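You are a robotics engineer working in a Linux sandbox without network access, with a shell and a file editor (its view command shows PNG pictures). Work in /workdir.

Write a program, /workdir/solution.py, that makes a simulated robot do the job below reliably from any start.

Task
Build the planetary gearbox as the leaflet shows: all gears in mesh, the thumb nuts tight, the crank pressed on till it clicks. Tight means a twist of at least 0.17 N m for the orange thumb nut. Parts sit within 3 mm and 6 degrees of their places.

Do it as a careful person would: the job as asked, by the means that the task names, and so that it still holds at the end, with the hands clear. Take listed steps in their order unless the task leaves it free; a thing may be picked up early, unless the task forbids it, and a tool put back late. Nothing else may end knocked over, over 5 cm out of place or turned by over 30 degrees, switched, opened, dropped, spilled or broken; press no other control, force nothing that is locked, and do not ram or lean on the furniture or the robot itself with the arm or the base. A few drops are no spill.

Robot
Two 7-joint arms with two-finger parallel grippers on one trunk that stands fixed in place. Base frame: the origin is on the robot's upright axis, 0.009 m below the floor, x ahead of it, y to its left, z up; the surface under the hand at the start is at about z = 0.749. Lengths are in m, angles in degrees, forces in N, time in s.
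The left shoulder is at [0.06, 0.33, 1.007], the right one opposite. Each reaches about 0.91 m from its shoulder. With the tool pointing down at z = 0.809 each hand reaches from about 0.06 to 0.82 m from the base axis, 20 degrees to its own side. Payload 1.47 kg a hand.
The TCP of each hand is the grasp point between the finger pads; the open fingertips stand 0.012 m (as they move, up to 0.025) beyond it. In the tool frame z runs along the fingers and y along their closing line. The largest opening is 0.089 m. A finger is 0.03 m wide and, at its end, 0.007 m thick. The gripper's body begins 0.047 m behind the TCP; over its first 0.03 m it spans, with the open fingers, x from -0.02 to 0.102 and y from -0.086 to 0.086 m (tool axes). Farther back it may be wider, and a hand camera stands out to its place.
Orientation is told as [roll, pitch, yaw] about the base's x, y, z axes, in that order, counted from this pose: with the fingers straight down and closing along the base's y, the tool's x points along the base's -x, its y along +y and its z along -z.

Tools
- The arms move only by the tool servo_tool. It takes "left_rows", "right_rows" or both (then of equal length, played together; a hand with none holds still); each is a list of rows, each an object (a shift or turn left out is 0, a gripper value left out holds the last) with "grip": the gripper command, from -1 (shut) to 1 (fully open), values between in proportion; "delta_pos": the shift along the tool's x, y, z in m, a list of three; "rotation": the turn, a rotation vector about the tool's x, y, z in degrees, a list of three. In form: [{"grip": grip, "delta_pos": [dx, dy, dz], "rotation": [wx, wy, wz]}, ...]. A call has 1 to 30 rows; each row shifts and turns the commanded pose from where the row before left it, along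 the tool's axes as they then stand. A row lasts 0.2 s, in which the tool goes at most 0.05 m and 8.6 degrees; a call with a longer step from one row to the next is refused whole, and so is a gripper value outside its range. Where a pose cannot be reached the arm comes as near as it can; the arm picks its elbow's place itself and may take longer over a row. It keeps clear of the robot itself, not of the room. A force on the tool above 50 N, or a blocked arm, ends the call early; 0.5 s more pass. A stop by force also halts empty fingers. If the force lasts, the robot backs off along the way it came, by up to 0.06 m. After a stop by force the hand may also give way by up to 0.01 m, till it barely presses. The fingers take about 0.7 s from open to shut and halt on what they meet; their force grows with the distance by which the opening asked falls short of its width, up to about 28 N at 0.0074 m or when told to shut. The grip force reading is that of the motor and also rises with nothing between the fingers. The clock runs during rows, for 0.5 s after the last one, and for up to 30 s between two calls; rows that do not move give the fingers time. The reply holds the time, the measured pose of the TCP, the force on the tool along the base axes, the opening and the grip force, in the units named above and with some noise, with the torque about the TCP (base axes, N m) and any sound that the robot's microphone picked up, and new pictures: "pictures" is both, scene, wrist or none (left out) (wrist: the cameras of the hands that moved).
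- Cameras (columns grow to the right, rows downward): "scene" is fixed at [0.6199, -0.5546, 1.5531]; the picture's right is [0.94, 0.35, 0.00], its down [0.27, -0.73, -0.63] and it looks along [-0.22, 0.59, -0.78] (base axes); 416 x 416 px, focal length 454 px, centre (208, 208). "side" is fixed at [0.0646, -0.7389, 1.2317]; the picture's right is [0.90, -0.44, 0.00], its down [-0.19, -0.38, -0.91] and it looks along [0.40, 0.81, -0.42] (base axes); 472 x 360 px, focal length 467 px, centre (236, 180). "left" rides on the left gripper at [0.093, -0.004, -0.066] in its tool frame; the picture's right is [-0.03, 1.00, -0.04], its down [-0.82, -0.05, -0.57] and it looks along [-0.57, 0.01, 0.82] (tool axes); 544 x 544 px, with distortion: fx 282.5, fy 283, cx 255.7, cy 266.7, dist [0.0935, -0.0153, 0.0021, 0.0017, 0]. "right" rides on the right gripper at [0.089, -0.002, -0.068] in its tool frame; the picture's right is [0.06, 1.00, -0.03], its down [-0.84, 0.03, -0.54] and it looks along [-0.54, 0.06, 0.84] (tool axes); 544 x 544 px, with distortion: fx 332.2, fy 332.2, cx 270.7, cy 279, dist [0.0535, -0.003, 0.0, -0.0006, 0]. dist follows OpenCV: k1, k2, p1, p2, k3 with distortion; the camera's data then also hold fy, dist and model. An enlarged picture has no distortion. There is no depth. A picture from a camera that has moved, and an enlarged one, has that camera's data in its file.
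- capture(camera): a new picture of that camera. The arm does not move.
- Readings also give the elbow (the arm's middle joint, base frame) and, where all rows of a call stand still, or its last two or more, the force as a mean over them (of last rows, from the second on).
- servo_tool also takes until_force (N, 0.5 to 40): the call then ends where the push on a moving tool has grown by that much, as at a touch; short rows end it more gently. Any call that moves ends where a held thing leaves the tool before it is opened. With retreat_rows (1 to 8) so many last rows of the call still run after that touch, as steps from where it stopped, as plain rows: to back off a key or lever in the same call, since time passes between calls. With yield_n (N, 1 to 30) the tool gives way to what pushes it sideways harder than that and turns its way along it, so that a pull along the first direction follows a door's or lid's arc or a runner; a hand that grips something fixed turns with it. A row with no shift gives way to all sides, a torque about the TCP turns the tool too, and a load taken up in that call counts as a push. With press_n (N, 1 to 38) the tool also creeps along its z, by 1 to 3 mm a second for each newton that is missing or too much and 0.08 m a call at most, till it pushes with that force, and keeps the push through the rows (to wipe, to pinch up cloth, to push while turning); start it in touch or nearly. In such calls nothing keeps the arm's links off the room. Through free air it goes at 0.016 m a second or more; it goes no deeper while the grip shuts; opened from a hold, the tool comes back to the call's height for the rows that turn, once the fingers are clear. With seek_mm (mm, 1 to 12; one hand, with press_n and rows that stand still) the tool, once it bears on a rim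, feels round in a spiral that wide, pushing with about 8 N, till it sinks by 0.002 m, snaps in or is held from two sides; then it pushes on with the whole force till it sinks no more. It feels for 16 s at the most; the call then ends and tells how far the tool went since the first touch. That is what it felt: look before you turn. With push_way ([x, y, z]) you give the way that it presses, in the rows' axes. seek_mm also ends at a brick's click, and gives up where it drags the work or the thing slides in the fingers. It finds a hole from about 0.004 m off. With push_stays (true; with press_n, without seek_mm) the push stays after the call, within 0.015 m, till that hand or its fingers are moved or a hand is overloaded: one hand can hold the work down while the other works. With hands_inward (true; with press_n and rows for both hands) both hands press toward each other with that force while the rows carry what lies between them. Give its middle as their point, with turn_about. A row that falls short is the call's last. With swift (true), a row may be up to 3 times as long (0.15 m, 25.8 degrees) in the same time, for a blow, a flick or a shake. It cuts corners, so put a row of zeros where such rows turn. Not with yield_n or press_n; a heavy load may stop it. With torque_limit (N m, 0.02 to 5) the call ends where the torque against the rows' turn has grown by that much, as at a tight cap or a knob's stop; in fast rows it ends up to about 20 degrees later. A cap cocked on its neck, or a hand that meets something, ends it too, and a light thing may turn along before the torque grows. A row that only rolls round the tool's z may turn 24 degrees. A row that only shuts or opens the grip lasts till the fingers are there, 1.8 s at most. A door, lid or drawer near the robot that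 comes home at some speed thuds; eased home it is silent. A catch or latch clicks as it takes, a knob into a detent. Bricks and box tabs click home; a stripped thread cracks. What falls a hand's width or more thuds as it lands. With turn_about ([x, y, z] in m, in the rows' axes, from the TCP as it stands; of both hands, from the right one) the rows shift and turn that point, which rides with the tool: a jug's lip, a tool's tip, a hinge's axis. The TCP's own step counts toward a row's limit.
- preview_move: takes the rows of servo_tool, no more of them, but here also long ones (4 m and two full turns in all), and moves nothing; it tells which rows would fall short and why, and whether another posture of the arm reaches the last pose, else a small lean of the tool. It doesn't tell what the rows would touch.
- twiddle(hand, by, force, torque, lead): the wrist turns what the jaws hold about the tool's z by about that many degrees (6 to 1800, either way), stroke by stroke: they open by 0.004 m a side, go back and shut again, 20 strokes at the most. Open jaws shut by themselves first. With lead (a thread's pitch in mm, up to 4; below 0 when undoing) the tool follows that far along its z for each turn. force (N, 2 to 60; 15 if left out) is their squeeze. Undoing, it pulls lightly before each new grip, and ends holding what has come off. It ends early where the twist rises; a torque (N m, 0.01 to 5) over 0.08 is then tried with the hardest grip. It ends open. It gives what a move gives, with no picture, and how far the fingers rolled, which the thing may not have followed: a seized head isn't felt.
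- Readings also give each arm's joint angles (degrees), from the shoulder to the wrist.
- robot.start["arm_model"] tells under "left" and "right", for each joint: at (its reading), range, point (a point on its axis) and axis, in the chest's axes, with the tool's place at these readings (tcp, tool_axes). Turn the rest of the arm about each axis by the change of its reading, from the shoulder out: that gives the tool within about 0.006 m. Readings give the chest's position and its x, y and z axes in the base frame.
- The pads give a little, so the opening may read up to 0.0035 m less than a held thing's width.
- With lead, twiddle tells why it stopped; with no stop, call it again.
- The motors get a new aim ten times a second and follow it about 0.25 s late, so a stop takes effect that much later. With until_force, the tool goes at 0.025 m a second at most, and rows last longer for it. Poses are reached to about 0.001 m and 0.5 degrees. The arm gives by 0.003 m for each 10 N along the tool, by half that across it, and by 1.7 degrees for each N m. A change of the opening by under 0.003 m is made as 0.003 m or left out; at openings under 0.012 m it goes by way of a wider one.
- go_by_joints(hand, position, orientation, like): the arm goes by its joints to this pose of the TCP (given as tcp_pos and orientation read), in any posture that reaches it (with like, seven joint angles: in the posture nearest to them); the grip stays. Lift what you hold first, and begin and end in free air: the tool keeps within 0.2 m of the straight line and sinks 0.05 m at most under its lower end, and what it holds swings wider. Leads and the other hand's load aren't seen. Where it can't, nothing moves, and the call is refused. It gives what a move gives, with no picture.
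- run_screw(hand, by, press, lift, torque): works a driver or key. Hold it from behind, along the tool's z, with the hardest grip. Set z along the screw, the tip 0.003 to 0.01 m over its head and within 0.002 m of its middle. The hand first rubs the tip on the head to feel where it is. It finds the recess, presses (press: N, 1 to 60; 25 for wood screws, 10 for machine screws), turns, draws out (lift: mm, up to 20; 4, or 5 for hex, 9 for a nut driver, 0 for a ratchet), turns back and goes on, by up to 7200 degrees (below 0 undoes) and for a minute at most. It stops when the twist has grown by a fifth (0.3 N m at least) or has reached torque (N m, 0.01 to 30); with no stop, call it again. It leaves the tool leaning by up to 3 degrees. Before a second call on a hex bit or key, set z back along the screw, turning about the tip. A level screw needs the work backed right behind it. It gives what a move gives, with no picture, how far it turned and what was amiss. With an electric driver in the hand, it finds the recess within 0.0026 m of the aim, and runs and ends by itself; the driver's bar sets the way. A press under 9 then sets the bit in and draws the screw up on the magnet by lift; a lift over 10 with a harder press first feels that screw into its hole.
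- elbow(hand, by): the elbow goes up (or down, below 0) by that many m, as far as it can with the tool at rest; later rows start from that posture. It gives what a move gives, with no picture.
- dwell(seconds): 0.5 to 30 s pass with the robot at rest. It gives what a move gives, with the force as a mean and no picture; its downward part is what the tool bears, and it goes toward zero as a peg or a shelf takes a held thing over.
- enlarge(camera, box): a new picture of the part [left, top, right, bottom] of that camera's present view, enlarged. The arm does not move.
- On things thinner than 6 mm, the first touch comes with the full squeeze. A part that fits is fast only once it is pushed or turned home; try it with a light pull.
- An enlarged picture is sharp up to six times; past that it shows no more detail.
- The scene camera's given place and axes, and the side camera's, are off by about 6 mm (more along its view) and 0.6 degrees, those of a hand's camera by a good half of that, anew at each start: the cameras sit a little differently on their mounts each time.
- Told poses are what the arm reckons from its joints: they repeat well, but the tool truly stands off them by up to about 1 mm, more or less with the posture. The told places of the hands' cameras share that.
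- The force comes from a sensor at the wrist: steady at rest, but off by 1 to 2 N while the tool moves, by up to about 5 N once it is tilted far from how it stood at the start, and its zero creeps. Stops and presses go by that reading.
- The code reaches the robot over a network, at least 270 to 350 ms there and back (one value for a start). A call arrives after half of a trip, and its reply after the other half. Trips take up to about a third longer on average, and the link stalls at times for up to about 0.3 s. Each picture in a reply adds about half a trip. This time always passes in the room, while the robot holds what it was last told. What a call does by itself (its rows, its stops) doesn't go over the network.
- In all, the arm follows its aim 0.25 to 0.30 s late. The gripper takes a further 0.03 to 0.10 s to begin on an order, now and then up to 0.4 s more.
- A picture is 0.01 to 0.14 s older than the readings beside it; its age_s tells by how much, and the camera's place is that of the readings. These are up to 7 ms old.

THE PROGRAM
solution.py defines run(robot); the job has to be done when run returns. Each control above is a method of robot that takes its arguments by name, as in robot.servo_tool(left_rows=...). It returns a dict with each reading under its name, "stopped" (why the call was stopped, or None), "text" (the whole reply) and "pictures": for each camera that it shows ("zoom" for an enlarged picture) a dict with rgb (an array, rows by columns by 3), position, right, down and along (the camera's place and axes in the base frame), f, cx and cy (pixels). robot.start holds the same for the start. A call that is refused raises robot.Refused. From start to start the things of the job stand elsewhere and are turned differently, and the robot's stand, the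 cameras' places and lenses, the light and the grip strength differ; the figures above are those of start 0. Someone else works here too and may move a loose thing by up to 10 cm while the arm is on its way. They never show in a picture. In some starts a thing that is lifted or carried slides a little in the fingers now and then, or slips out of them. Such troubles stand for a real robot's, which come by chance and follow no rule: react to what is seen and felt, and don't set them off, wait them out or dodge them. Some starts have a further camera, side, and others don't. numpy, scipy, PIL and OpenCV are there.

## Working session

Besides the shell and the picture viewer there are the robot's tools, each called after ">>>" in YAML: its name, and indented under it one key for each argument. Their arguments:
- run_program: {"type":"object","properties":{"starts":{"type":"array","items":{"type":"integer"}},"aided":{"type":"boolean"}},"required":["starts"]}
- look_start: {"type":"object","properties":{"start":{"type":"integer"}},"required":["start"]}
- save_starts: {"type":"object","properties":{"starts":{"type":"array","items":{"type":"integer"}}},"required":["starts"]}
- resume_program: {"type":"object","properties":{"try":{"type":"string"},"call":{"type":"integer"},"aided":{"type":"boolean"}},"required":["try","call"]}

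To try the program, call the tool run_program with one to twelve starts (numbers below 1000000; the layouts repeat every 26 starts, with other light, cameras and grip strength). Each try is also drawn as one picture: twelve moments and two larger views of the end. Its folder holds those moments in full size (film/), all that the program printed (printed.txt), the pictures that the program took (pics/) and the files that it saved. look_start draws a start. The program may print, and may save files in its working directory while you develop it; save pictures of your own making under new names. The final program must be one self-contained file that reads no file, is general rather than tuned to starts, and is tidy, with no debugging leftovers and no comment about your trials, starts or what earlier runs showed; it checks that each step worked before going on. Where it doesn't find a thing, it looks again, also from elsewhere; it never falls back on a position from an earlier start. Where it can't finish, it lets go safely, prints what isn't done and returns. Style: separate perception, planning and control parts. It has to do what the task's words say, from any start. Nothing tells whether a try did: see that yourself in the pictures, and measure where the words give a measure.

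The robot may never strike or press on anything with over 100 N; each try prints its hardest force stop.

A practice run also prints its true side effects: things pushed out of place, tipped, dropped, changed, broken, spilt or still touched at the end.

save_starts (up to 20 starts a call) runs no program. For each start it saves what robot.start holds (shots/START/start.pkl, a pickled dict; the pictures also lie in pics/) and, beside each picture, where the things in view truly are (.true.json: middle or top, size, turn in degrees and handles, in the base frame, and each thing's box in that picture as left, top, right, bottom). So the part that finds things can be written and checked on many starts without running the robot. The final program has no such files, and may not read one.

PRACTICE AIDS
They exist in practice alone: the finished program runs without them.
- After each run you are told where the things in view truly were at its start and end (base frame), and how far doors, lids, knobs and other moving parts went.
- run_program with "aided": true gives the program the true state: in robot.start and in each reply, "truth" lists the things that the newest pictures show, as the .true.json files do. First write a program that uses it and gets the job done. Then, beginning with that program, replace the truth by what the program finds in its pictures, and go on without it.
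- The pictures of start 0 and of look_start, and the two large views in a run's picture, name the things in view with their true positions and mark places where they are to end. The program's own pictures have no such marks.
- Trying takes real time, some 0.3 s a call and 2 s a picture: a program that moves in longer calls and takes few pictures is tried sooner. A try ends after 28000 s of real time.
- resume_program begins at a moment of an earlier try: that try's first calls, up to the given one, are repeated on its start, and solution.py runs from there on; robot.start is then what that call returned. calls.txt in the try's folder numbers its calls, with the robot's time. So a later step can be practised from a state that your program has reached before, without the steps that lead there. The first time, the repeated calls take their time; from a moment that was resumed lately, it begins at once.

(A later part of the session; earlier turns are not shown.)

View /workdir/v/a.png

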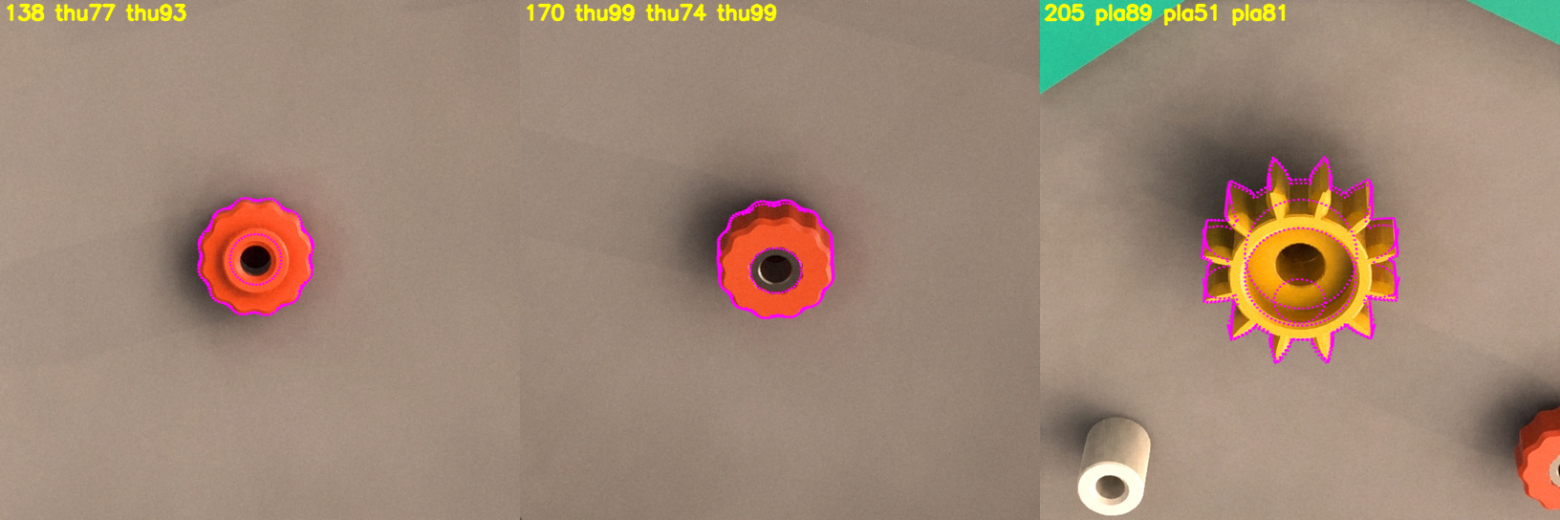

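```bash
cd /workdir && ls && wc -l src/*.py && cat src/10_geometry.py src/20_models.py
```

```text
dev
pics
runs
shots
solution.py
src
src_034
src_old
start0
v
   116 src/10_geometry.py
   252 src/20_models.py
   258 src/30_fit.py
   261 src/40_survey.py
    73 src/50_reach.py
   252 src/60_plan.py
   113 src/65_leaflet.py
   258 src/70_control.py
   241 src/75_scout.py
   296 src/80_job.py
  2120 total
"""Builds the planetary gearbox of the leaflet with a two-armed robot.

The file has five parts: geometry and the models of the parts, perception (pictures to poses), planning
(poses to grasps and paths), control (the arms) and the job itself (the leaflet's steps, each one checked).
Lengths are in metres and angles in degrees; only the models are written down in millimetres.
A pose is a 4 x 4 matrix, in the base frame unless its name says otherwise.
"""
import itertools
from collections import namedtuple
from functools import cached_property, lru_cache

import cv2
import numpy as np
from scipy.optimize import least_squares
from scipy.spatial import ConvexHull, cKDTree
from scipy.spatial.transform import Rotation

# ----------------------------------------------------------------------------------------------------------------
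# Geometry
# ----------------------------------------------------------------------------------------------------------------

MM = 0.001
UP = np.array([0.0, 0.0, 1.0])
FINGERS_DOWN = np.diag([-1.0, 1.0, -1.0, 1.0])


def wrap(angle, period=360.0):
    return (angle + period / 2) % period - period / 2


def length(vectors):
    return np.linalg.norm(vectors, axis=-1)


def unit(vectors):
    return vectors / np.maximum(length(vectors), 1e-12)[..., None]


def heading(vector):
    return np.degrees(np.arctan2(vector[..., 1], vector[..., 0]))


def toward(angle):
    """The level unit vector with this heading."""
    return np.array([np.cos(np.radians(angle)), np.sin(np.radians(angle)), 0.0])


def shift(vector):
    pose = np.eye(4)
    pose[:3, 3] = vector
    return pose


def turn(x=0.0, y=0.0, z=0.0):
    """The pose of a rotation vector."""
    pose = np.eye(4)
    pose[:3, :3] = cv2.Rodrigues(np.radians(np.array([x, y, z], float)))[0]
    return pose


def turn_of(pose):
    return Rotation.from_matrix(pose[:3, :3]).as_rotvec(degrees=True)


def inverse(pose):
    return np.linalg.inv(pose)


def apply(pose, points):
    return np.asarray(points) @ pose[:3, :3].T + pose[:3, 3]


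def place_of(pose):
    return pose[..., :3, 3]


def placed(pose, point):
    """The pose with the same axes at another point."""
    return shift(point - place_of(pose)) @ pose


def raised(pose, height):
    return shift(height * UP) @ pose


def yaw_of(pose):
    return heading(pose[:3, 0])


def tilt_of(pose):
    return np.degrees(np.arccos(np.clip(pose[..., 2, 2], -1, 1)))


def level(point, yaw=0.0):
    return shift(point) @ turn(z=yaw)


def swing(start, end):
    """The smallest rotation vector that takes one direction into another."""
    axis = np.cross(start, end)
    return unit(axis) * np.degrees(np.arctan2(length(axis), np.dot(start, end)))


def thinned(points, cell):
    return points[np.sort(np.unique(np.floor(points / cell), axis=0, return_index=True)[1])]


def box_corners(boxes):
    return np.array([corner for box in boxes for corner in itertools.product(*box.T)])


def distance_to_segment(points, start, end):
    share = np.clip((points - start) @ (end - start) / ((end - start) @ (end - start)), 0, 1)
    return length(points - start - share[:, None] * (end - start))


# ----------------------------------------------------------------------------------------------------------------
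# Models: each thing is a set of convex solids and of circles on their faces; its origin is under its axis
# ----------------------------------------------------------------------------------------------------------------

PLAIN, RED, TEAL, YELLOW, WHITE = 'plain', 'red', 'teal', 'yellow', 'white'
THIRDS = (0, 120, 240)
STUD_CIRCLE, PLANET_CIRCLE = 71, 36
PIN_TOP, STUD_TOP = 40, 75

# outward is 1 where the tint lies inside the circle, -1 where it lies around it; facing is 1 on a top face.
Circle = namedtuple('Circle', 'radius z tint outward facing at', defaults=(PLAIN, 1, 1, (0, 0)))


class Solid:
    def __init__(self, tint, corners_mm):
        self.tint = tint
        self.corners = np.array(corners_mm, float) * MM
        self.faces = np.unique(ConvexHull(self.corners).equations.round(7), axis=0)
        self.middle = self.corners.mean(axis=0)
        self.radius = length(self.corners - self.middle).max()


class Shape:
    """period is the turn about z after which the shape looks the same, 0 for a round one."""

    def __init__(self, name, tint, period, solids, circles=()):
        self.name, self.tint, self.period, self.solids, self.circles = name, tint, period, solids, circles
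        self.corners = np.vstack([solid.corners for solid in solids])
        self.height = self.corners[:, 2].max()
        self.middle = (self.corners.min(axis=0) + self.corners.max(axis=0)) / 2 * (UP if period < 360 else 1)
        self.radius = length(self.corners - self.middle).max()
        self.footprint = length((self.corners - self.middle)[:, :2]).max()
        self.middles = np.array([solid.middle for solid in solids])
        self.radii = np.array([solid.radius for solid in solids])

    @cached_property
    def cloud(self):
        """Points a few millimetres apart all over the shape."""
        points = [self.corners]
        for solid in self.solids:
            spans = zip(solid.corners.min(axis=0), solid.corners.max(axis=0))
            grid = np.array(list(itertools.product(*(np.linspace(*span, int(np.ptp(span) / (4 * MM)) + 3)
                                                     for span in spans))))
            walls = [np.c_[solid.corners[:, :2], np.full(len(solid.corners), z)] for z in np.unique(grid[:, 2])]
            grid = np.vstack([grid, *walls])
            depth = -(grid @ solid.faces[:, :3].T + solid.faces[:, 3]).max(axis=1)
            points.append(grid[(depth > -0.1 * MM) & (depth < 1 * MM)])
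        return thinned(np.vstack(points), 2 * MM)


def polar(radius, angle):
    return radius * toward(angle)[:2]


def turned(tint, profile, at=(0, 0), facets=36):
    """A solid of revolution from (radius, z) pairs."""
    fuller = 1 + (np.pi / facets) ** 2 / 3
    return Solid(tint, [(*(at + polar(radius * fuller, angle)), z)
                        for radius, z in profile for angle in np.arange(facets) * 360 / facets])


def spoke(tint, angle, corners):
    """A solid from (radius, half width, z) corners, mirrored about the ray at this angle."""
    return Solid(tint, [(*(polar(radius, angle) + polar(side * half, angle + 90)), z)
                        for radius, half, z in corners for side in (-1, 1)])


def bar(tint, angle, start, end, half, height):
    return spoke(tint, angle, [(radius, half, z) for radius in (start, end) for z in (0, height)])


def gear_body(tint, foot):
    flank = [(14.6, 1.75), (16.3, 2.1), (18, 1.8), (19.5, 1.1), (20.6, 0.4)]
    corners = [(radius, half, z) for radius, half in flank for z in (foot + 2, foot + 14)]
    corners += [(radius, half, z) for radius, half in ((14.6, 0.6), (20.6, 0.15)) for z in (foot, foot + 16)]
    return ([turned(tint, [(14.6, foot), (15, foot + 0.4), (15, foot + 15.6), (14.6, foot + 16)])]
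            + [spoke(tint, angle, corners) for angle in range(0, 360, 30)])


def base_shape():
    studs = [polar(STUD_CIRCLE, angle) for angle in THIRDS]
    solids = [turned(PLAIN, [(84, 0), (84, 13.4), (83.4, 14)], facets=120),
              turned(PLAIN, [(3.8, 14), (3.8, PIN_TOP - 2), (2.6, PIN_TOP)], facets=24)]
    solids += [turned(PLAIN, [(3, 14), (3, STUD_TOP - 1.7), (2, STUD_TOP)], at, 24) for at in studs]
    return Shape('gearbox base', PLAIN, 120, solids,
                 [Circle(2.6, PIN_TOP)] + [Circle(2, STUD_TOP, at=at) for at in studs])


def bearing_shape():
    circles = [Circle(radius, z, RED, outward, facing)
               for z, facing in ((6.7, 1), (0.3, -1)) for radius, outward in ((9.4, 1), (5.95, -1))]
    return Shape('bearing', RED, 0, [turned(PLAIN, [(10.6, 0), (11, 0.4), (11, 6.6), (10.6, 7)])], circles)


def carrier_shape():
    pins = [polar(PLANET_CIRCLE, angle) for angle in THIRDS]
    solids = [turned(WHITE, [(18, 0), (18, 9.4)])] + [bar(WHITE, angle, 0, 36, 10, 9.4) for angle in THIRDS]
    solids += [turned(WHITE, [(10, 0), (10, 9.4)], at) for at in pins]
    solids += [turned(WHITE, [(3.8, 9.4), (3.8, 16.9), (2.6, 18.9)], at, 24) for at in pins]
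    return Shape('planet carrier', WHITE, 120, solids, [Circle(5.4, 9.4, WHITE, -1), Circle(12, 0, WHITE, -1, -1)])


def ring_shape():
    lugs = [polar(STUD_CIRCLE, angle) for angle in THIRDS]
    wall = [(radius, half, z) for radius, half in ((57.3, 5.1), (62.92, 5.52)) for z in (0, 24)]
    tooth = [(radius, half, z) for radius, half in ((57.4, 2.9), (51.8, 0.5)) for z in (2.8, 21.5)]
    tooth += [(radius, half, z) for radius, half in ((57.4, 1), (51.8, 0.4)) for z in (0, 24)]
    solids = [spoke(TEAL, angle, corners) for angle in range(5, 360, 10) for corners in (wall, tooth)]
    solids += [bar(TEAL, angle, 60, STUD_CIRCLE, 9, 24) for angle in THIRDS]
    solids += [turned(TEAL, [(9, 0), (9, 24)], at) for at in lugs]
    return Shape('ring gear', TEAL, 120, solids, [Circle(3.4, 24, TEAL, -1, at=at) for at in lugs])


def planet_shape():
    return Shape('planet gear', YELLOW, 30, gear_body(YELLOW, 0) + [turned(YELLOW, [(9, 16), (9, 24.6), (8.6, 25)])],
                 [Circle(5.1, 25), Circle(11.4, 0, facing=-1)])


def sun_shape():
    solids = [turned(RED, [(8, 0), (8, 27.4), (7.6, 27.8)]),
              turned(PLAIN, [(3.8, 27.8), (3.8, 54.2), (2.6, 56.2)], facets=24)]
    return Shape('sun gear', RED, 30, gear_body(RED, 1.8) + solids, [Circle(2.6, 56.2)])


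def spacer_shape():
    circles = [Circle(radius, z, PLAIN, 1, facing) for radius, z, facing in
               ((7.25, 18, 1), (4.4, 18, 1), (3.3, 17.1, 1), (7.25, 0, -1), (4.4, 0, -1), (3.3, 0.9, -1))]
    return Shape('spacer', WHITE, 0, [turned(PLAIN, [(7.1, 0), (7.5, 0.4), (7.5, 17.6), (7.1, 18)])], circles)


def bridge_shape():
    ends = [polar(STUD_CIRCLE, angle) for angle in THIRDS]
    solids = [turned(TEAL, [(18, 0), (18, 9.2)])] + [bar(TEAL, angle, 0, STUD_CIRCLE, 9, 9.2) for angle in THIRDS]
    solids += [turned(TEAL, [(9, 0), (9, 9.2)], at) for at in ends]
    return Shape('bridge', TEAL, 120, solids, [Circle(11.2, 9.2)] + [Circle(3.4, 9.2, at=at) for at in ends])


def nut_shape():
    lobe = [(radius - inset, half, z) for radius, half in ((11.3, 3), (12.2, 1.3), (12.5, 0.4))
            for inset, z in ((1, 3), (0, 4), (0, 12), (1, 13))]
    solids = [turned(RED, [(7, 0), (7, 3)]), turned(RED, [(10.7, 3), (11.7, 4), (11.7, 12), (10.7, 13)])]
    return Shape('thumb nut', RED, 30, solids + [spoke(RED, angle, lobe) for angle in range(0, 360, 30)],
                 [Circle(5.45, 13, RED, -1)])


def crank_shape():
    solids = [turned(RED, [(9.6, 0), (10, 0.4), (10, 13.1), (9.2, 14.1)]), bar(RED, 0, 0, 38, 6, 9.1),
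              turned(RED, [(7.5, 0), (7.5, 9.1), (6.05, 10.6)], (38, 0)),
              turned(RED, [(6.05, 10.6), (7.3, 27), (6.6, 28.7), (4.5, 30)], (38, 0))]
    return Shape('crank', RED, 360, solids, [Circle(5.1, 0, facing=-1)])


def tip_shape(name, radius, point):
    """The end of a pin."""
    return Shape(name, PLAIN, 0, [turned(PLAIN, [(radius, 0), (radius, 12.1), (point, 14)], facets=24)],
                 [Circle(point, 14)])


PIN, STUD = tip_shape('pin', 3.8, 2.6), tip_shape('stud', 3, 2)
BASE, BEARING, CARRIER, RING, PLANET = base_shape(), bearing_shape(), carrier_shape(), ring_shape(), planet_shape()
SUN, SPACER, BRIDGE, NUT, CRANK = sun_shape(), spacer_shape(), bridge_shape(), nut_shape(), crank_shape()
KIT = {BASE: 1, BEARING: 5, CARRIER: 1, RING: 1, PLANET: 3, SUN: 1, SPACER: 3, BRIDGE: 1, NUT: 3, CRANK: 1}
TWO_FACED = (BEARING, SPACER)

# The turns about its own x by which a part can come to rest.
RESTS = {PLANET: (90, 142, 180), SUN: (90, 114), SPACER: (90,), NUT: (90, 180), CRANK: (90, -90),
         CARRIER: (180,), BEARING: (90,)}


def both_ways(*headings):
    return [toward(angle + half_turn) for half_turn in (0, 180) for angle in headings]


# Where the jaws can shut on a thing: the middle between them, the directions of their closing line, the width, and
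# the span of heights that the pads may touch. A hold with a drawback serves only for moving a part about.
Hold = namedtuple('Hold', 'at lines width low high drawback', defaults=(0,))
ANY_WAY, BETWEEN_TEETH, END_TO_END = both_ways(*range(0, 180, 15)), both_ways(*range(15, 180, 30)), (UP, -UP)
AXIS = (0, 0)
HOLDS = {
    BASE: [Hold(AXIS, ANY_WAY, 7.6, 20, 38)],
    BEARING: [Hold(AXIS, ANY_WAY, 22, 1.6, 7), Hold(AXIS, END_TO_END, 7, 3.5, 3.5, 1)],
    CARRIER: [Hold(polar(33, angle), both_ways(angle + 90), 20, 2, 9.4) for angle in THIRDS],
    RING: [Hold(polar(56.5, lug + angle), both_ways(lug + angle), 13, low, 24)
           for lug in THIRDS for angle in (30, 40, 60, 80, 90) for low in (12.5, 19)],
    PLANET: [Hold(AXIS, ANY_WAY, 18, 17.6, 25), Hold(AXIS, BETWEEN_TEETH, 40, 2, 14, 0.1),
             Hold(AXIS, END_TO_END, 25, 12.5, 12.5, 1)],
    SUN: [Hold(AXIS, ANY_WAY, 16, 19.8, 27.8), Hold(AXIS, BETWEEN_TEETH, 40, 2, 16, 0.1),
          Hold(AXIS, ANY_WAY, 7.6, 32, 52, 1)],
    SPACER: [Hold(AXIS, ANY_WAY, 15, 4, 18), Hold(AXIS, ANY_WAY, 15, 8, 18), Hold(AXIS, END_TO_END, 18, 9, 9, 1)],
    BRIDGE: [Hold(polar(34, angle), both_ways(angle + 90), 18, 1.8, 9.2) for angle in THIRDS],
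    NUT: [Hold(AXIS, BETWEEN_TEETH, 24.3, 4, 12), Hold(AXIS, ANY_WAY, 24.6, 4, 12, 0.3),
          Hold(AXIS, END_TO_END, 13, 6.5, 6.5, 1)],
    CRANK: [Hold(AXIS, both_ways(90), 20, 3, 14), Hold((17.75, 0), both_ways(0), 55.5, 1.6, 14, 0.1),
            Hold((38, 0), ANY_WAY, 14.2, 15, 28, 2), Hold(AXIS, END_TO_END, 14, 7, 7, 1)],
}

FULL_GAP, LETTING_GO = 0.089, 0.007


def fingertip(gap):
    """How far the fingertips stand beyond the TCP at this opening; they swing on 55 mm links."""
    return np.sqrt(0.055 ** 2 - (gap / 2 - 0.009) ** 2) - 0.0298


@lru_cache(maxsize=None)
def hand_boxes(gap):
    """The hand as boxes in the tool frame, each as its lowest and highest corner."""
    pad, tip = gap / 2 / MM, fingertip(gap) / MM
    finger = [((-15, pad, tip - 48), (15, pad + 7, tip)),
              ((-12, pad + 7, tip - 48), (12, pad + 14, tip - 12.5)),
              ((-13, pad + 2, tip - 56), (13, pad + 27, tip - 39)),
              ((-13, pad + 2, -70), (13, 63 + 0.55 * pad, tip - 56))]
    mirrored = [((x0, -y1, z0), (x1, -y0, z1)) for (x0, y0, z0), (x1, y1, z1) in finger]
    body = [((-22, -52, -78), (33, 52, -36)), ((-57, -52, -125), (40, 52, -78)),
            ((-42, -55, -200), (42, 55, -125)), ((33, -8, -125), (90, 8, -85)), ((72, -17, -102), (116, 17, -58))]
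    return np.array(finger + mirrored + body) * MM


@lru_cache(maxsize=None)
def hand_shape(gap_mm):
    return Shape('hand', PLAIN, 360, [Solid(PLAIN, box_corners([box]) / MM) for box in hand_boxes(gap_mm * MM)[:9]])


class Part:
    """A thing as last seen. Once it is built in, host is the thing that it rides on."""

    def __init__(self, shape, pose):
        self.shape, self.pose, self.host = shape, pose, None

    @property
    def middle(self):
        return apply(self.pose, self.shape.middle)

    @property
    def cloud(self):
        return apply(self.pose, self.shape.cloud)

    @property
    def bottom(self):
        return apply(self.pose, self.shape.corners)[:, 2].min()

    @property
    def upright(self):
        return tilt_of(self.pose) < 25


def lying(shape, tilt):
    """The pose of a shape that rests on the plane z = 0 with this tilt, its middle over the origin."""
    pose = turn(x=tilt) @ turn(z=15 if tilt and shape.period == 30 else 0) @ shift(-shape.middle)
    return raised(pose, -apply(pose, shape.corners)[:, 2].min())
```

```bash
cd /workdir && cat src/30_fit.py src/40_survey.py
```

```text
# ----------------------------------------------------------------------------------------------------------------
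# Perception: fitting a model's outline to the edges in a picture
# ----------------------------------------------------------------------------------------------------------------

Outline = namedtuple('Outline', 'points normals tints')
Fit = namedtuple('Fit', 'pose score')


class View:
    """A picture without distortion. camera is its pose; hand is the gripper as it stands in the picture."""

    def __init__(self, rgb, camera, focal, centre, hand):
        self.camera, self.focal, self.centre, self.hand = camera, focal, np.asarray(centre) - 0.5, hand
        self.rgb = cv2.GaussianBlur(np.asarray(rgb, np.float32), (0, 0), 0.8)
        self.size = np.array(self.rgb.shape[1::-1])

    @property
    def eye(self):
        return place_of(self.camera)

    def local(self, points):
        return (points - self.eye) @ self.camera[:3, :3]

    def project(self, points):
        local = self.local(points)
        return self.centre + self.focal * local[..., :2] / np.maximum(local[..., 2:], 1e-6)

    def rays(self, pixels):
        return unit(np.c_[(pixels - self.centre) / self.focal, np.ones(len(pixels))] @ self.camera[:3, :3].T)

    def pixel_size(self, points):
        return np.maximum(self.local(points)[..., 2], 0.02) / self.focal

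    def frames(self, points, margin=3):
        pixels = self.project(points)
        return np.all((pixels > margin) & (pixels < self.size - 1 - margin), axis=-1)


def tint_strength(rgb, tint):
    red, green, blue = rgb[..., 0], rgb[..., 1], rgb[..., 2]
    if tint == RED:
        return (red - green - 0.6 * np.abs(green - blue)) / (red + green + 20) * 1.5
    if tint == TEAL:
        return (np.minimum(green, 1.3 * blue) - red) / (red + green + 20)
    if tint == YELLOW:
        return (np.minimum(green, red) - blue - np.maximum(0.7 * red - green, 0)) / (green + blue + 20)
    return np.log((rgb.min(axis=-1) if tint == WHITE else rgb.mean(axis=-1)) + 15)


def hidden(eye, points, things, tints=None, slack=1.2 * MM):
    """Which points lie behind one of the things, or, given their tints, before a solid of the same colour."""
    result = np.zeros(len(points), bool)
    distances = length(points - eye)
    for thing in things:
        origin = apply(inverse(thing.pose), eye)
        rays = unit(points - eye) @ thing.pose[:3, :3]
        offsets = thing.shape.middles - origin
        near = (offsets ** 2).sum(axis=1) - (rays @ offsets.T) ** 2 < thing.shape.radii ** 2
        for index in np.flatnonzero(near.any(axis=0)):
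            solid, which = thing.shape.solids[index], np.flatnonzero(near[:, index] & ~result)
            slope = rays[which] @ solid.faces[:, :3].T + 1e-12
            reach = -(solid.faces[:, :3] @ origin + solid.faces[:, 3]) / slope
            enter = np.where(slope < 0, reach, 0).max(axis=1)
            matters = enter < distances[which] - slack
            if tints is not None and solid.tint != PLAIN:
                matters |= tints[which] == solid.tint
            result[which] = matters & (enter < np.where(slope > 0, reach, np.inf).min(axis=1))
    return result


def silhouette(view, shape, pose, spacing):
    starts, ends, tints = [], [], []
    for solid in shape.solids:
        corners = apply(pose, solid.corners)
        order = cv2.convexHull(view.project(corners).astype(np.float32), returnPoints=False)[:, 0]
        starts.append(corners[order])
        ends.append(corners[np.r_[order[1:], order[0]]])
        tints += [solid.tint] * len(order)
    starts, ends = np.vstack(starts), np.vstack(ends)
    walked = np.r_[0, np.cumsum(length(ends - starts))]
    stations = np.arange(spacing / 2, walked[-1], spacing)
    edge = np.searchsorted(walked, stations) - 1
    share = (stations - walked[edge]) / np.diff(walked)[edge]
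    along = unit(view.project(ends[edge]) - view.project(starts[edge]))
    return Outline(starts[edge] + (ends - starts)[edge] * share[:, None], along[:, ::-1] * [1, -1],
                   np.array(tints)[edge])


def circle_outline(view, circle, pose, spacing):
    angles = np.linspace(0, 2 * np.pi, max(12, int(2 * np.pi * circle.radius * MM / spacing)), endpoint=False)
    radial = np.c_[np.cos(angles), np.sin(angles), 0 * angles]
    points = apply(pose, (radial * circle.radius + [*circle.at, circle.z]) * MM)
    pixels = view.project(points)
    along = unit(np.roll(pixels, -1, axis=0) - np.roll(pixels, 1, axis=0))
    seen = unit(view.eye - points) @ pose[:3, 2] * circle.facing > 0.2
    normals = along[:, ::-1] * [-1, 1] * circle.outward * circle.facing
    return Outline(points[seen], normals[seen], np.full(seen.sum(), circle.tint))


def outline(view, shape, pose, others=(), coarseness=1.0):
    """The points of a shape's outline that the view should show, with their outward normals in the picture."""
    eye, pixel = view.eye, view.pixel_size(apply(pose, shape.middle))
    spacing = coarseness * max(1.5 * pixel, 0.3 * MM + shape.radius / 70)
    things = [view.hand, Part(shape, pose), *others]
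    rim = silhouette(view, shape, pose, spacing)
    beside = rim.points + max(1.5 * pixel, 0.3 * MM) * rim.normals @ view.camera[:3, :2].T
    pieces = [rim] + [circle_outline(view, circle, pose, spacing) for circle in shape.circles]
    points, normals, tints = (np.concatenate(column) for column in zip(*pieces))
    covered = np.r_[hidden(eye, beside, things, rim.tints), hidden(eye, points[len(beside):], things, slack=2 * MM)]
    keep = view.frames(points) & ~covered
    return Outline(points[keep], normals[keep], tints[keep])


def search(view, shape, guesses, radius, others=()):
    """The guessed poses, each slid level by up to radius to where it suits the picture best; the best first."""
    pixel = view.pixel_size(apply(guesses[0], shape.middle))
    shrink = max(1.0, (0.25 * MM + max(shape.radius / 120, radius / 60)) / pixel)
    small = cv2.resize(view.rgb, None, fx=1 / shrink, fy=1 / shrink, interpolation=cv2.INTER_AREA)
    span = int(np.ceil(radius / pixel / shrink))
    windows, fits, longest = {}, [], 10
    for tint in {piece.tint for piece in (*shape.solids, *shape.circles)}:
        strength = cv2.GaussianBlur(tint_strength(small, tint), (0, 0), 0.8)
        fall = -np.dstack(np.gradient(strength)[::-1])
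        fall /= length(fall)[..., None] + 0.03
        fall = np.pad(fall, ((span + 1, span + 1), (span + 1, span + 1), (0, 0)))
        windows[tint] = np.lib.stride_tricks.sliding_window_view(fall, (2 * span + 1,) * 2, axis=(0, 1))
    for pose in guesses:
        edges = outline(view, shape, pose, others, coarseness=2)
        cells = np.round((view.project(edges.points) + 0.5) / shrink + 0.5).astype(int)
        total = np.zeros((2 * span + 1,) * 2)
        for tint, window in windows.items():
            mine = edges.tints == tint
            match = np.einsum('nkij,nk->nij', window[cells[mine, 1], cells[mine, 0]],
                              edges.normals[mine].astype(np.float32))
            total += (np.abs(match) if tint == PLAIN else np.maximum(match, -0.5 * match * (tint == WHITE))).sum(0)
        row, column = np.unravel_index(total.argmax(), total.shape)
        middle = apply(pose, shape.middle)
        ray = view.rays(view.project(middle[None]) + shrink * np.array([column - span, row - span]))[0]
        moved = view.eye + ray * (middle[2] - view.camera[2, 3]) / min(ray[2], -0.05)
        fits.append(Fit(shift(moved - middle) @ pose if total.any() else pose, total.max() - 0.2 * len(cells)))
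        longest = max(longest, len(cells))
    return sorted((Fit(pose, evidence / longest) for pose, evidence in fits), key=lambda fit: -fit.score)


def edge_profiles(view, edges, span):
    """How strong an edge of the right colour lies at each pixel step along each outline point's normal."""
    steps = np.arange(-span - 3, span + 4)
    lines = view.project(edges.points)[:, None] + edges.normals[:, None] * steps[:, None]
    across = edges.normals[:, None, ::-1] * [1, -1]
    colours = sum(cv2.remap(view.rgb, (lines + side * across).astype(np.float32), None, cv2.INTER_LINEAR,
                            borderMode=cv2.BORDER_REPLICATE) for side in (-1, 0, 1)) / 3
    inner, outer = colours[:, 2:-4], colours[:, 4:-2]
    profiles = length(inner - outer) / (colours.mean(axis=(1, 2))[:, None] + 25)
    for tint in set(edges.tints) - {PLAIN}:
        mine = edges.tints == tint
        strength = tint_strength(colours[mine], tint)
        fall = strength[:, 1:-5] - strength[:, 5:-1]
        profiles[mine] *= np.clip(fall / 0.12, 0.4 if tint == WHITE else 0.0, 1.0)
    return profiles


def nearest_edges(profiles, expected, width):
    """For each profile the place and strength of its best peak near the expected step."""
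    before, here, after = profiles[:, :-2], profiles[:, 1:-1], profiles[:, 2:]
    steps = np.arange(here.shape[1]) - here.shape[1] // 2
    places = steps + np.clip((after - before) / (2 * (2 * here - before - after) + 1e-9), -0.5, 0.5)
    peaks = np.where((here >= before) & (here > after), here, 0)
    best = (peaks / (peaks + 0.3) * np.exp(-0.5 * ((places - expected[:, None]) / width) ** 2)).argmax(axis=1)
    rows = np.arange(len(best))
    return places[rows, best], peaks[rows, best]


def refine(views, shape, pose, spread, prior=None, axes=None, others=(), radius=1.5 * MM):
    """Pulls a pose onto the edges in the views. spread is how far it may differ from the prior: three shifts and
    three turns, along and about axes. The score is the share of the outline that then lies on an edge."""
    prior = pose if prior is None else prior
    axes = np.eye(3) if axes is None else axes
    spread = np.r_[spread[:3], np.radians(spread[3:])] + 1e-7
    score, leeway = 0.0, max(0.3 * MM, shape.radius / 130)
    for radii in ((radius, radius, radius / 2), (radius / 2, 0.4 * MM, 0.25 * MM, 0.25 * MM)):
        sights = []
        for view in views:
            edges = outline(view, shape, pose, others)
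            if len(edges.points) >= 12:
                pixel = view.pixel_size(apply(pose, shape.middle))
                profiles = edge_profiles(view, edges, int(2 * radii[0] / pixel) + 4)
                sights.append((view, apply(inverse(pose), edges.points), edges, pixel, profiles))
        if not sights:
            return Fit(pose, 0.0)
        for width in radii:
            middle = apply(pose, shape.middle)
            drift = np.r_[(middle - apply(prior, shape.middle)) @ axes,
                          np.radians(turn_of(pose @ inverse(prior))) @ axes]
            rows, wanted, matched = [np.diag(1 / spread)], [-drift / spread], []
            for view, model, edges, pixel, profiles in sights:
                points = apply(pose, model)
                now = ((view.project(points) - view.project(edges.points)) * edges.normals).sum(axis=1)
                tolerance = max(width / pixel, 1.0)
                found, strength = nearest_edges(profiles, now, tolerance)
                miss = found - now
                local = view.local(points)
                pull = np.c_[edges.normals, -(edges.normals * local[:, :2]).sum(axis=1) / local[:, 2]]
                pull = pull * (view.focal / local[:, 2:]) @ view.camera[:3, :3].T
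                trust = strength ** 2 / (strength ** 2 + 0.08 ** 2) / (1 + (2 * miss / tolerance) ** 2) ** 2
                weight = np.sqrt(trust * min(1.0, 60 / len(miss))) / max(0.4, 0.1 * MM / pixel)
                rows.append(np.c_[pull @ axes, np.cross(points - middle, pull) @ axes] * weight[:, None])
                wanted.append(miss * weight)
                matched.append((strength > 0.05) & (np.abs(miss) * pixel < max(0.9 * pixel, leeway)))
            step = np.linalg.lstsq(np.vstack(rows), np.concatenate(wanted), rcond=None)[0]
            pose = shift(middle + axes @ step[:3]) @ turn(*np.degrees(axes @ step[3:])) @ shift(-middle) @ pose
            score = np.concatenate(matched).mean()
    return Fit(pose, score)


def resting(height_spread, tilt_spread=0.0):
    """The spread of a thing that rests on something level."""
    return np.array([0.05, 0.05, height_spread, tilt_spread, tilt_spread, 30])


def all_turns(shape, pose):
    """The pose turned about the upright through its middle, in steps that divide the pitch of any teeth."""
    period = shape.period if abs(pose[2, 2]) > 0.99 else 360
    middle = apply(pose, shape.middle)
    return [shift(middle) @ turn(z=angle) @ shift(-middle) @ pose
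            for angle in np.arange(0, max(period, 1), 10 / 3 if shape.radius > 0.06 else 7.5)]


def all_attitudes(shape, middle):
    """Poses of a shape round a point, turned every way that it could fall; a wide part doesn't turn over."""
    wide = shape.radius > 0.04
    step, poses = 9 if wide else 18, []
    for tilt in range(0, (36 if wide else 90 if shape in TWO_FACED else 180) + 1, step):
        sides = np.linspace(0, 360, max(1, round(360 / step * np.sin(np.radians(tilt)))), endpoint=False)
        spins = range(0, max(shape.period, 1), 20 if shape is CRANK else 5 if wide else 10)
        poses += [shift(middle) @ turn(*tilt * toward(side)) @ turn(z=spin) @ shift(-shape.middle)
                  for side, spin in itertools.product(sides, spins)]
    return poses


def right_way_up(shape, pose):
    """The pose, turned over if it points down and the shape is the same at both ends."""
    turned_over = pose @ shift(2 * shape.middle) @ turn(x=180)
    return turned_over if shape in TWO_FACED and pose[2, 2] < 0 else pose


def nearest_alike(shape, pose, earlier):
    """Of the poses in which the shape looks the same, the one nearest to an earlier pose."""
    turned_by = yaw_of(inverse(earlier) @ pose)
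    return pose @ turn(z=(wrap(turned_by, shape.period) if shape.period else 0) - turned_by)


def locate(view, shape, guesses, radius, spread, others=()):
    """The best fit of a shape within radius of any of the guessed poses."""
    pairs = [(rough, refine([view], shape, rough.pose, spread, others=others))
             for rough in search(view, shape, guesses, radius, others)[:2]]
    return max(pairs, key=lambda pair: 3 * pair[0].score + pair[1].score)[1]


# ----------------------------------------------------------------------------------------------------------------
# Perception: the bench as a whole
# ----------------------------------------------------------------------------------------------------------------

BENCH_LOW, BENCH_HIGH = np.array([0.12, -0.86, 0.70]), np.array([1.14, 0.86, 1.08])
CELL = 1.5 * MM
CONTRAST = {RED: 0.08, TEAL: 0.12, YELLOW: 0.15, WHITE: 0.2}

Patch = namedtuple('Patch', 'tint middle radius')


def cover(view, things):
    """The pixels that the things cover."""
    mask = np.zeros(view.rgb.shape[:2], np.uint8)
    for thing in things:
        for solid in thing.shape.solids:
            pixels = np.clip(view.project(apply(thing.pose, solid.corners)), -5000, 5000)
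            cv2.fillConvexPoly(mask, cv2.convexHull(pixels.astype(np.int32)), 1)
    return mask


def hand_mask(view):
    return cv2.dilate(cover(view, [view.hand]), np.ones((25, 25))) > 0


def stereo_points(first, second):
    """Points on whatever has a pattern, from two views that were taken side by side."""
    left, right = (first, second) if first.local(second.eye)[0] > 0 else (second, first)
    baseline = right.eye - left.eye
    down = unit(np.cross(left.camera[:3, 2], baseline))
    axes = np.c_[unit(baseline), down, np.cross(unit(baseline), down)]
    lens = np.array([[left.focal, 0, left.centre[0]], [0, left.focal, left.centre[1]], [0, 0, 1]])
    greys, masks, margin = [], [], 128
    for view in (left, right):
        warp = lens @ axes.T @ view.camera[:3, :3] @ inverse(lens)
        grey = cv2.warpPerspective(np.sqrt(255 * view.rgb.mean(axis=2)), warp, tuple(view.size),
                                   borderMode=cv2.BORDER_REPLICATE)
        greys.append(np.pad(grey.round().astype(np.uint8), ((0, 0), (margin, 0))))
        masks.append(hand_mask(view))
    matcher = cv2.StereoSGBM_create(0, margin, 7, P1=300, P2=1500, disp12MaxDiff=1, preFilterCap=31,
                                    uniquenessRatio=20, speckleWindowSize=300, speckleRange=1)
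    disparity = matcher.compute(*greys)[:, margin:] / 16
    rows, columns = np.indices(disparity.shape, dtype=np.float32)
    sources = (columns - disparity).astype(np.float32)
    slopes = [cv2.Sobel(grey[:, margin:], cv2.CV_32F, 1, 0) for grey in greys]
    mine, other = slopes[0], cv2.remap(slopes[1] * ~masks[1], sources, rows, cv2.INTER_LINEAR)
    likeness = 2 * cv2.blur(mine * other, (11, 11)) / (cv2.blur(mine ** 2 + other ** 2, (11, 11)) + 20)
    good = (disparity > 8) & (sources > 3) & (likeness > 0.85) & (np.abs(mine) > 16) & ~masks[0]
    local = np.c_[columns[good], rows[good], np.ones(good.sum())] @ inverse(lens).T
    points = left.eye + local * (left.focal * length(baseline) / disparity[good, None]) @ axes.T
    return points[np.all((points > BENCH_LOW) & (points < BENCH_HIGH), axis=1)]


def commonest_height(points):
    counts, edges = np.histogram(points[:, 2], np.arange(BENCH_LOW[2], BENCH_LOW[2] + 0.1, 2 * MM))
    return edges[np.convolve(counts, np.hanning(9), 'same').argmax()]


class PlanView:
    """A view redrawn as seen from straight above the bench."""

    def __init__(self, view, table):
        xs, ys = (np.arange(BENCH_LOW[axis], BENCH_HIGH[axis], CELL) for axis in (0, 1))
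        self.view = view
        self.points = np.stack(np.broadcast_arrays(xs[:, None], ys[None], table + 10 * MM), axis=-1)
        self.pixels = view.project(self.points).astype(np.float32)
        self.rgb = cv2.remap(view.rgb, self.pixels, None, cv2.INTER_LINEAR, borderMode=cv2.BORDER_REFLECT)

    def open_cells(self, known):
        """The cells that are in view and covered neither by the hand nor by one of the known things."""
        covered = cv2.dilate(cover(self.view, known), np.ones((9, 9))) | hand_mask(self.view)
        return cv2.remap(1 - covered, self.pixels, None, cv2.INTER_NEAREST)

    def dark_disc(self, radius, seen):
        """Where a disc of this radius is most evenly darker than what lies round it, if anywhere."""
        light = cv2.GaussianBlur(tint_strength(self.rgb, PLAIN), (0, 0), 1)
        light[seen == 0], votes = np.nan, 0.0
        for angle in range(0, 360, 10):
            inner, outer = (np.roll(light, -np.round(polar(radius + step, angle) / CELL).astype(int), (0, 1))
                            for step in (-8 * MM, 14 * MM))
            votes = votes + np.nan_to_num(np.clip((outer - inner) / 0.3, -1, 1)) / 36
        votes = cv2.GaussianBlur(votes, (0, 0), 2)
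        best = np.unravel_index(votes.argmax(), votes.shape)
        return [Patch(PLAIN, self.points[best], radius)] if votes[best] > 0.35 else []

    def tinted(self, tint, seen):
        """The patches that have clearly more of a tint than what lies round them."""
        strength = tint_strength(self.rgb, tint)
        offset = 3 if tint == WHITE else -1
        background = cv2.medianBlur(np.uint8(np.clip((strength - offset) * 90, 0, 255)), 71) / 90 + offset
        mask = seen & (strength - background > CONTRAST[tint])
        if tint == WHITE:
            mask &= tint_strength(self.rgb, PLAIN) - strength < 0.2
        mask = cv2.morphologyEx(mask, cv2.MORPH_CLOSE, np.ones((3, 3)))
        contours = cv2.findContours(mask, cv2.RETR_EXTERNAL, cv2.CHAIN_APPROX_SIMPLE)[0]
        circles = [cv2.minEnclosingCircle(contour) for contour in contours
                   if cv2.contourArea(cv2.convexHull(contour)) * CELL ** 2 > 40 * MM ** 2]
        return [Patch(tint, self.points[round(row), round(column)], radius * CELL)
                for (column, row), radius in circles]

    def patches(self, tint, known):
        seen = self.open_cells(known)
        return self.dark_disc(BASE.footprint, seen) if tint == PLAIN else self.tinted(tint, seen)


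def could_be(patch, shape):
    return patch.tint == shape.tint and 0.55 * shape.footprint < patch.radius < 2.2 * shape.radius


def identify(view, patch, shapes, floor, tumbled, others=()):
    """Which of the shapes suits a patch best, and its fit. A tumbled part may lie any way up."""
    fits = []
    for shape in shapes:
        for tilt in (0, *(RESTS.get(shape, ()) if tumbled or shape is CRANK else ())):
            guesses = all_turns(shape, shift([*patch.middle[:2], floor]) @ lying(shape, tilt))
            radius = abs(patch.radius - shape.footprint) + 0.2 * shape.radius + 8 * MM
            fits.append((shape, locate(view, shape, guesses, radius, resting(4 * MM, 5 if tilt else 0), others)))
    return max(fits, key=lambda pair: pair[1].score - tilt_of(pair[1].pose) / 2000)


def likely_places(views, shape, known, base):
    """Points over the base at which all views show a shape's tint where no known part accounts for it."""
    grid = np.mgrid[-0.11:0.11:2 * MM, -0.11:0.11:2 * MM, 2 * MM:0.11:2 * MM].reshape(3, -1).T
    grid, votes = place_of(base.pose) + grid[length(grid[:, :2]) < 0.11], 0.0
    for view in views:
        strength, explained = tint_strength(view.rgb, shape.tint), 0
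        for part in sorted(known, key=lambda part: part.bottom):
            explained = np.where(cover(view, [part]), part.shape.tint == shape.tint, explained)
        fresh = strength > np.median(strength[cover(view, [base]) > 0]) + 2 * CONTRAST[shape.tint]
        fresh &= (cv2.dilate(np.uint8(explained), np.ones((7, 7))) == 0) & ~hand_mask(view)
        density = cv2.GaussianBlur(np.float32(fresh), (0, 0), 0.5 * shape.radius / view.pixel_size(base.middle))
        columns, rows = np.clip(view.project(grid).round().astype(int), 0, view.size - 1).T
        votes = votes + np.sqrt(density[rows, columns])
    for _ in range(3):
        best = grid[votes.argmax()]
        yield best
        votes[length(grid - best) < min(1.5 * shape.radius, 0.025)] = 0


def fit_freely(views, shape, guesses, others):
    """The best fit to all views of a shape that may lie any way, starting from the guesses that suit each view."""
    spread, fits = np.array([0.02, 0.02, 0.02, 30, 30, 30]), []
    for view in views:
        for rough in search(view, shape, guesses, 0.3 * shape.radius + 3 * MM, others)[:4]:
            fits.append(refine(views, shape, rough.pose, spread, others=others, radius=4 * MM))
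    fits.sort(key=lambda fit: -fit.score)
    return max((refine(views, shape, fit.pose, spread, others=others) for fit in fits[:3]), key=lambda fit: fit.score)


def calibrate(views, points):
    """The camera's error on its mount, and the true place of one point that each view has measured."""
    seen = np.array([view.local(point) for view, point in zip(views, points)])

    def misses(values):
        error = shift(values[:3] * MM) @ turn(*values[3:6])
        off = np.array([apply(inverse(view.camera @ error), values[6:] * MM) for view in views]) - seen
        in_depth = unit(seen) * (off * unit(seen)).sum(axis=1)[:, None]
        return np.r_[(off - 0.85 * in_depth).ravel() / (0.15 * MM), values[:3] / 5, values[3:6] / 0.5]

    values = least_squares(misses, np.r_[np.zeros(6), np.mean(points, axis=0) / MM]).x
    values = least_squares(misses, values, loss='soft_l1').x
    return shift(values[:3] * MM) @ turn(*values[3:6]), values[6:] * MM, np.std(misses(values))


class Bench:
    """What is known of the bench: its height, the things of the kit, and points on everything else."""

    def __init__(self):
        self.table = None
        self.parts = []
        self.built = []
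        self.clutter = np.empty((0, 3))
        self.extent = None
        self.last_seen = []

    @property
    def base(self):
        return self.all(BASE)[0]

    @property
    def landmark(self):
        """The part that shows best how the gearbox stands."""
        return (self.fitted(BRIDGE) + self.fitted(RING) + [self.base])[0]

    def all(self, shape):
        return [part for part in self.parts if part.shape is shape]

    def fitted(self, shape):
        return [part for part in self.built if part.shape is shape]

    def loose(self, shape=None):
        return [part for part in self.parts if not part.host and part.shape is not BASE and shape in (None, part.shape)]

    def missing(self):
        return [shape for shape, count in KIT.items() if len(self.all(shape)) < count]

    def near(self, point, radius, but=None):
        return [part for part in self.parts
                if part is not but and length((part.middle - point)[:2]) < radius + part.shape.radius]

    def left_over(self):
        counts = {shape: count - len(self.fitted(shape)) for shape, count in KIT.items() if shape is not BASE}
        return ', '.join(f'{count} x {shape.name}' for shape, count in counts.items() if count)

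    def is_astray(self, part):
        """Whether a loose part lies on the gearbox or leans on it."""
        return part is not self.base and length((part.cloud - self.base.middle)[:, :2]).min() < BASE.footprint - 2 * MM

    def margin(self, points):
        """How far points lie inside the area over which the kit was laid out."""
        return -(points[..., :2] @ self.extent[:, :2].T + self.extent[:, 2]).max(axis=-1)

    def is_screened(self, eye, point):
        """Whether the clutter stands at a point or between it and the eye."""
        return distance_to_segment(self.clutter, eye, point).min(initial=1) < 12 * MM

    def add(self, part):
        """Takes note of a part unless another is known in its place. Tells whether it is new."""
        if any(length(other.middle - part.middle) < 0.8 * min(part.shape.height, 15 * MM)
               for other in self.parts if other.shape.tint == part.shape.tint):
            return False
        self.parts.append(part)
        return True

    def lose(self, part, point):
        """Takes note that a part has to be looked for. The base can't go far and is measured anew anyway."""
        if part is not self.base:
            self.parts.remove(part)
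            self.last_seen.append(np.r_[point[:2], self.table])

    def settle(self, part, seat):
        """Takes note that a part is built in. It sits on its pin, so its place tells where its host now stands."""
        self.put(seat.host, shift((place_of(part.pose) - seat.point) * [1, 1, 0]) @ seat.host.pose)
        part.pose, part.host = level(seat.point, yaw_of(part.pose)), seat.host
        self.built.append(part)

    def put(self, part, pose):
        """Gives a part a new pose, and with it all that rides on it."""
        for rider in self.parts:
            if rider.host is part:
                self.put(rider, pose @ inverse(part.pose) @ rider.pose)
        part.pose = pose

    def set_table(self, height):
        for part in self.parts:
            part.pose = raised(part.pose, height - self.table)
        self.table = height

    def take_stock(self, points):
        """Keeps the points that belong to no part as clutter, and the area over which the parts lie as safe ground."""
        clouds = np.vstack([part.cloud for part in self.parts])
        self.extent = ConvexHull(clouds[:, :2]).equations
        points = points[points[:, 2] > self.table + 15 * MM]
        points = points[cKDTree(clouds * [1, 1, 0.5]).query(points * [1, 1, 0.5])[0] > 22 * MM]
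        crowd = cKDTree(points)
        tops = thinned(points, 10 * MM)
        tops = tops[crowd.query_ball_point(tops, 12 * MM, return_length=True) > 25]
        columns = np.vstack([tops - depth * UP for depth in np.arange(0, 0.35, 0.02)])
        self.clutter = thinned(columns[columns[:, 2] > self.table], 15 * MM)
```

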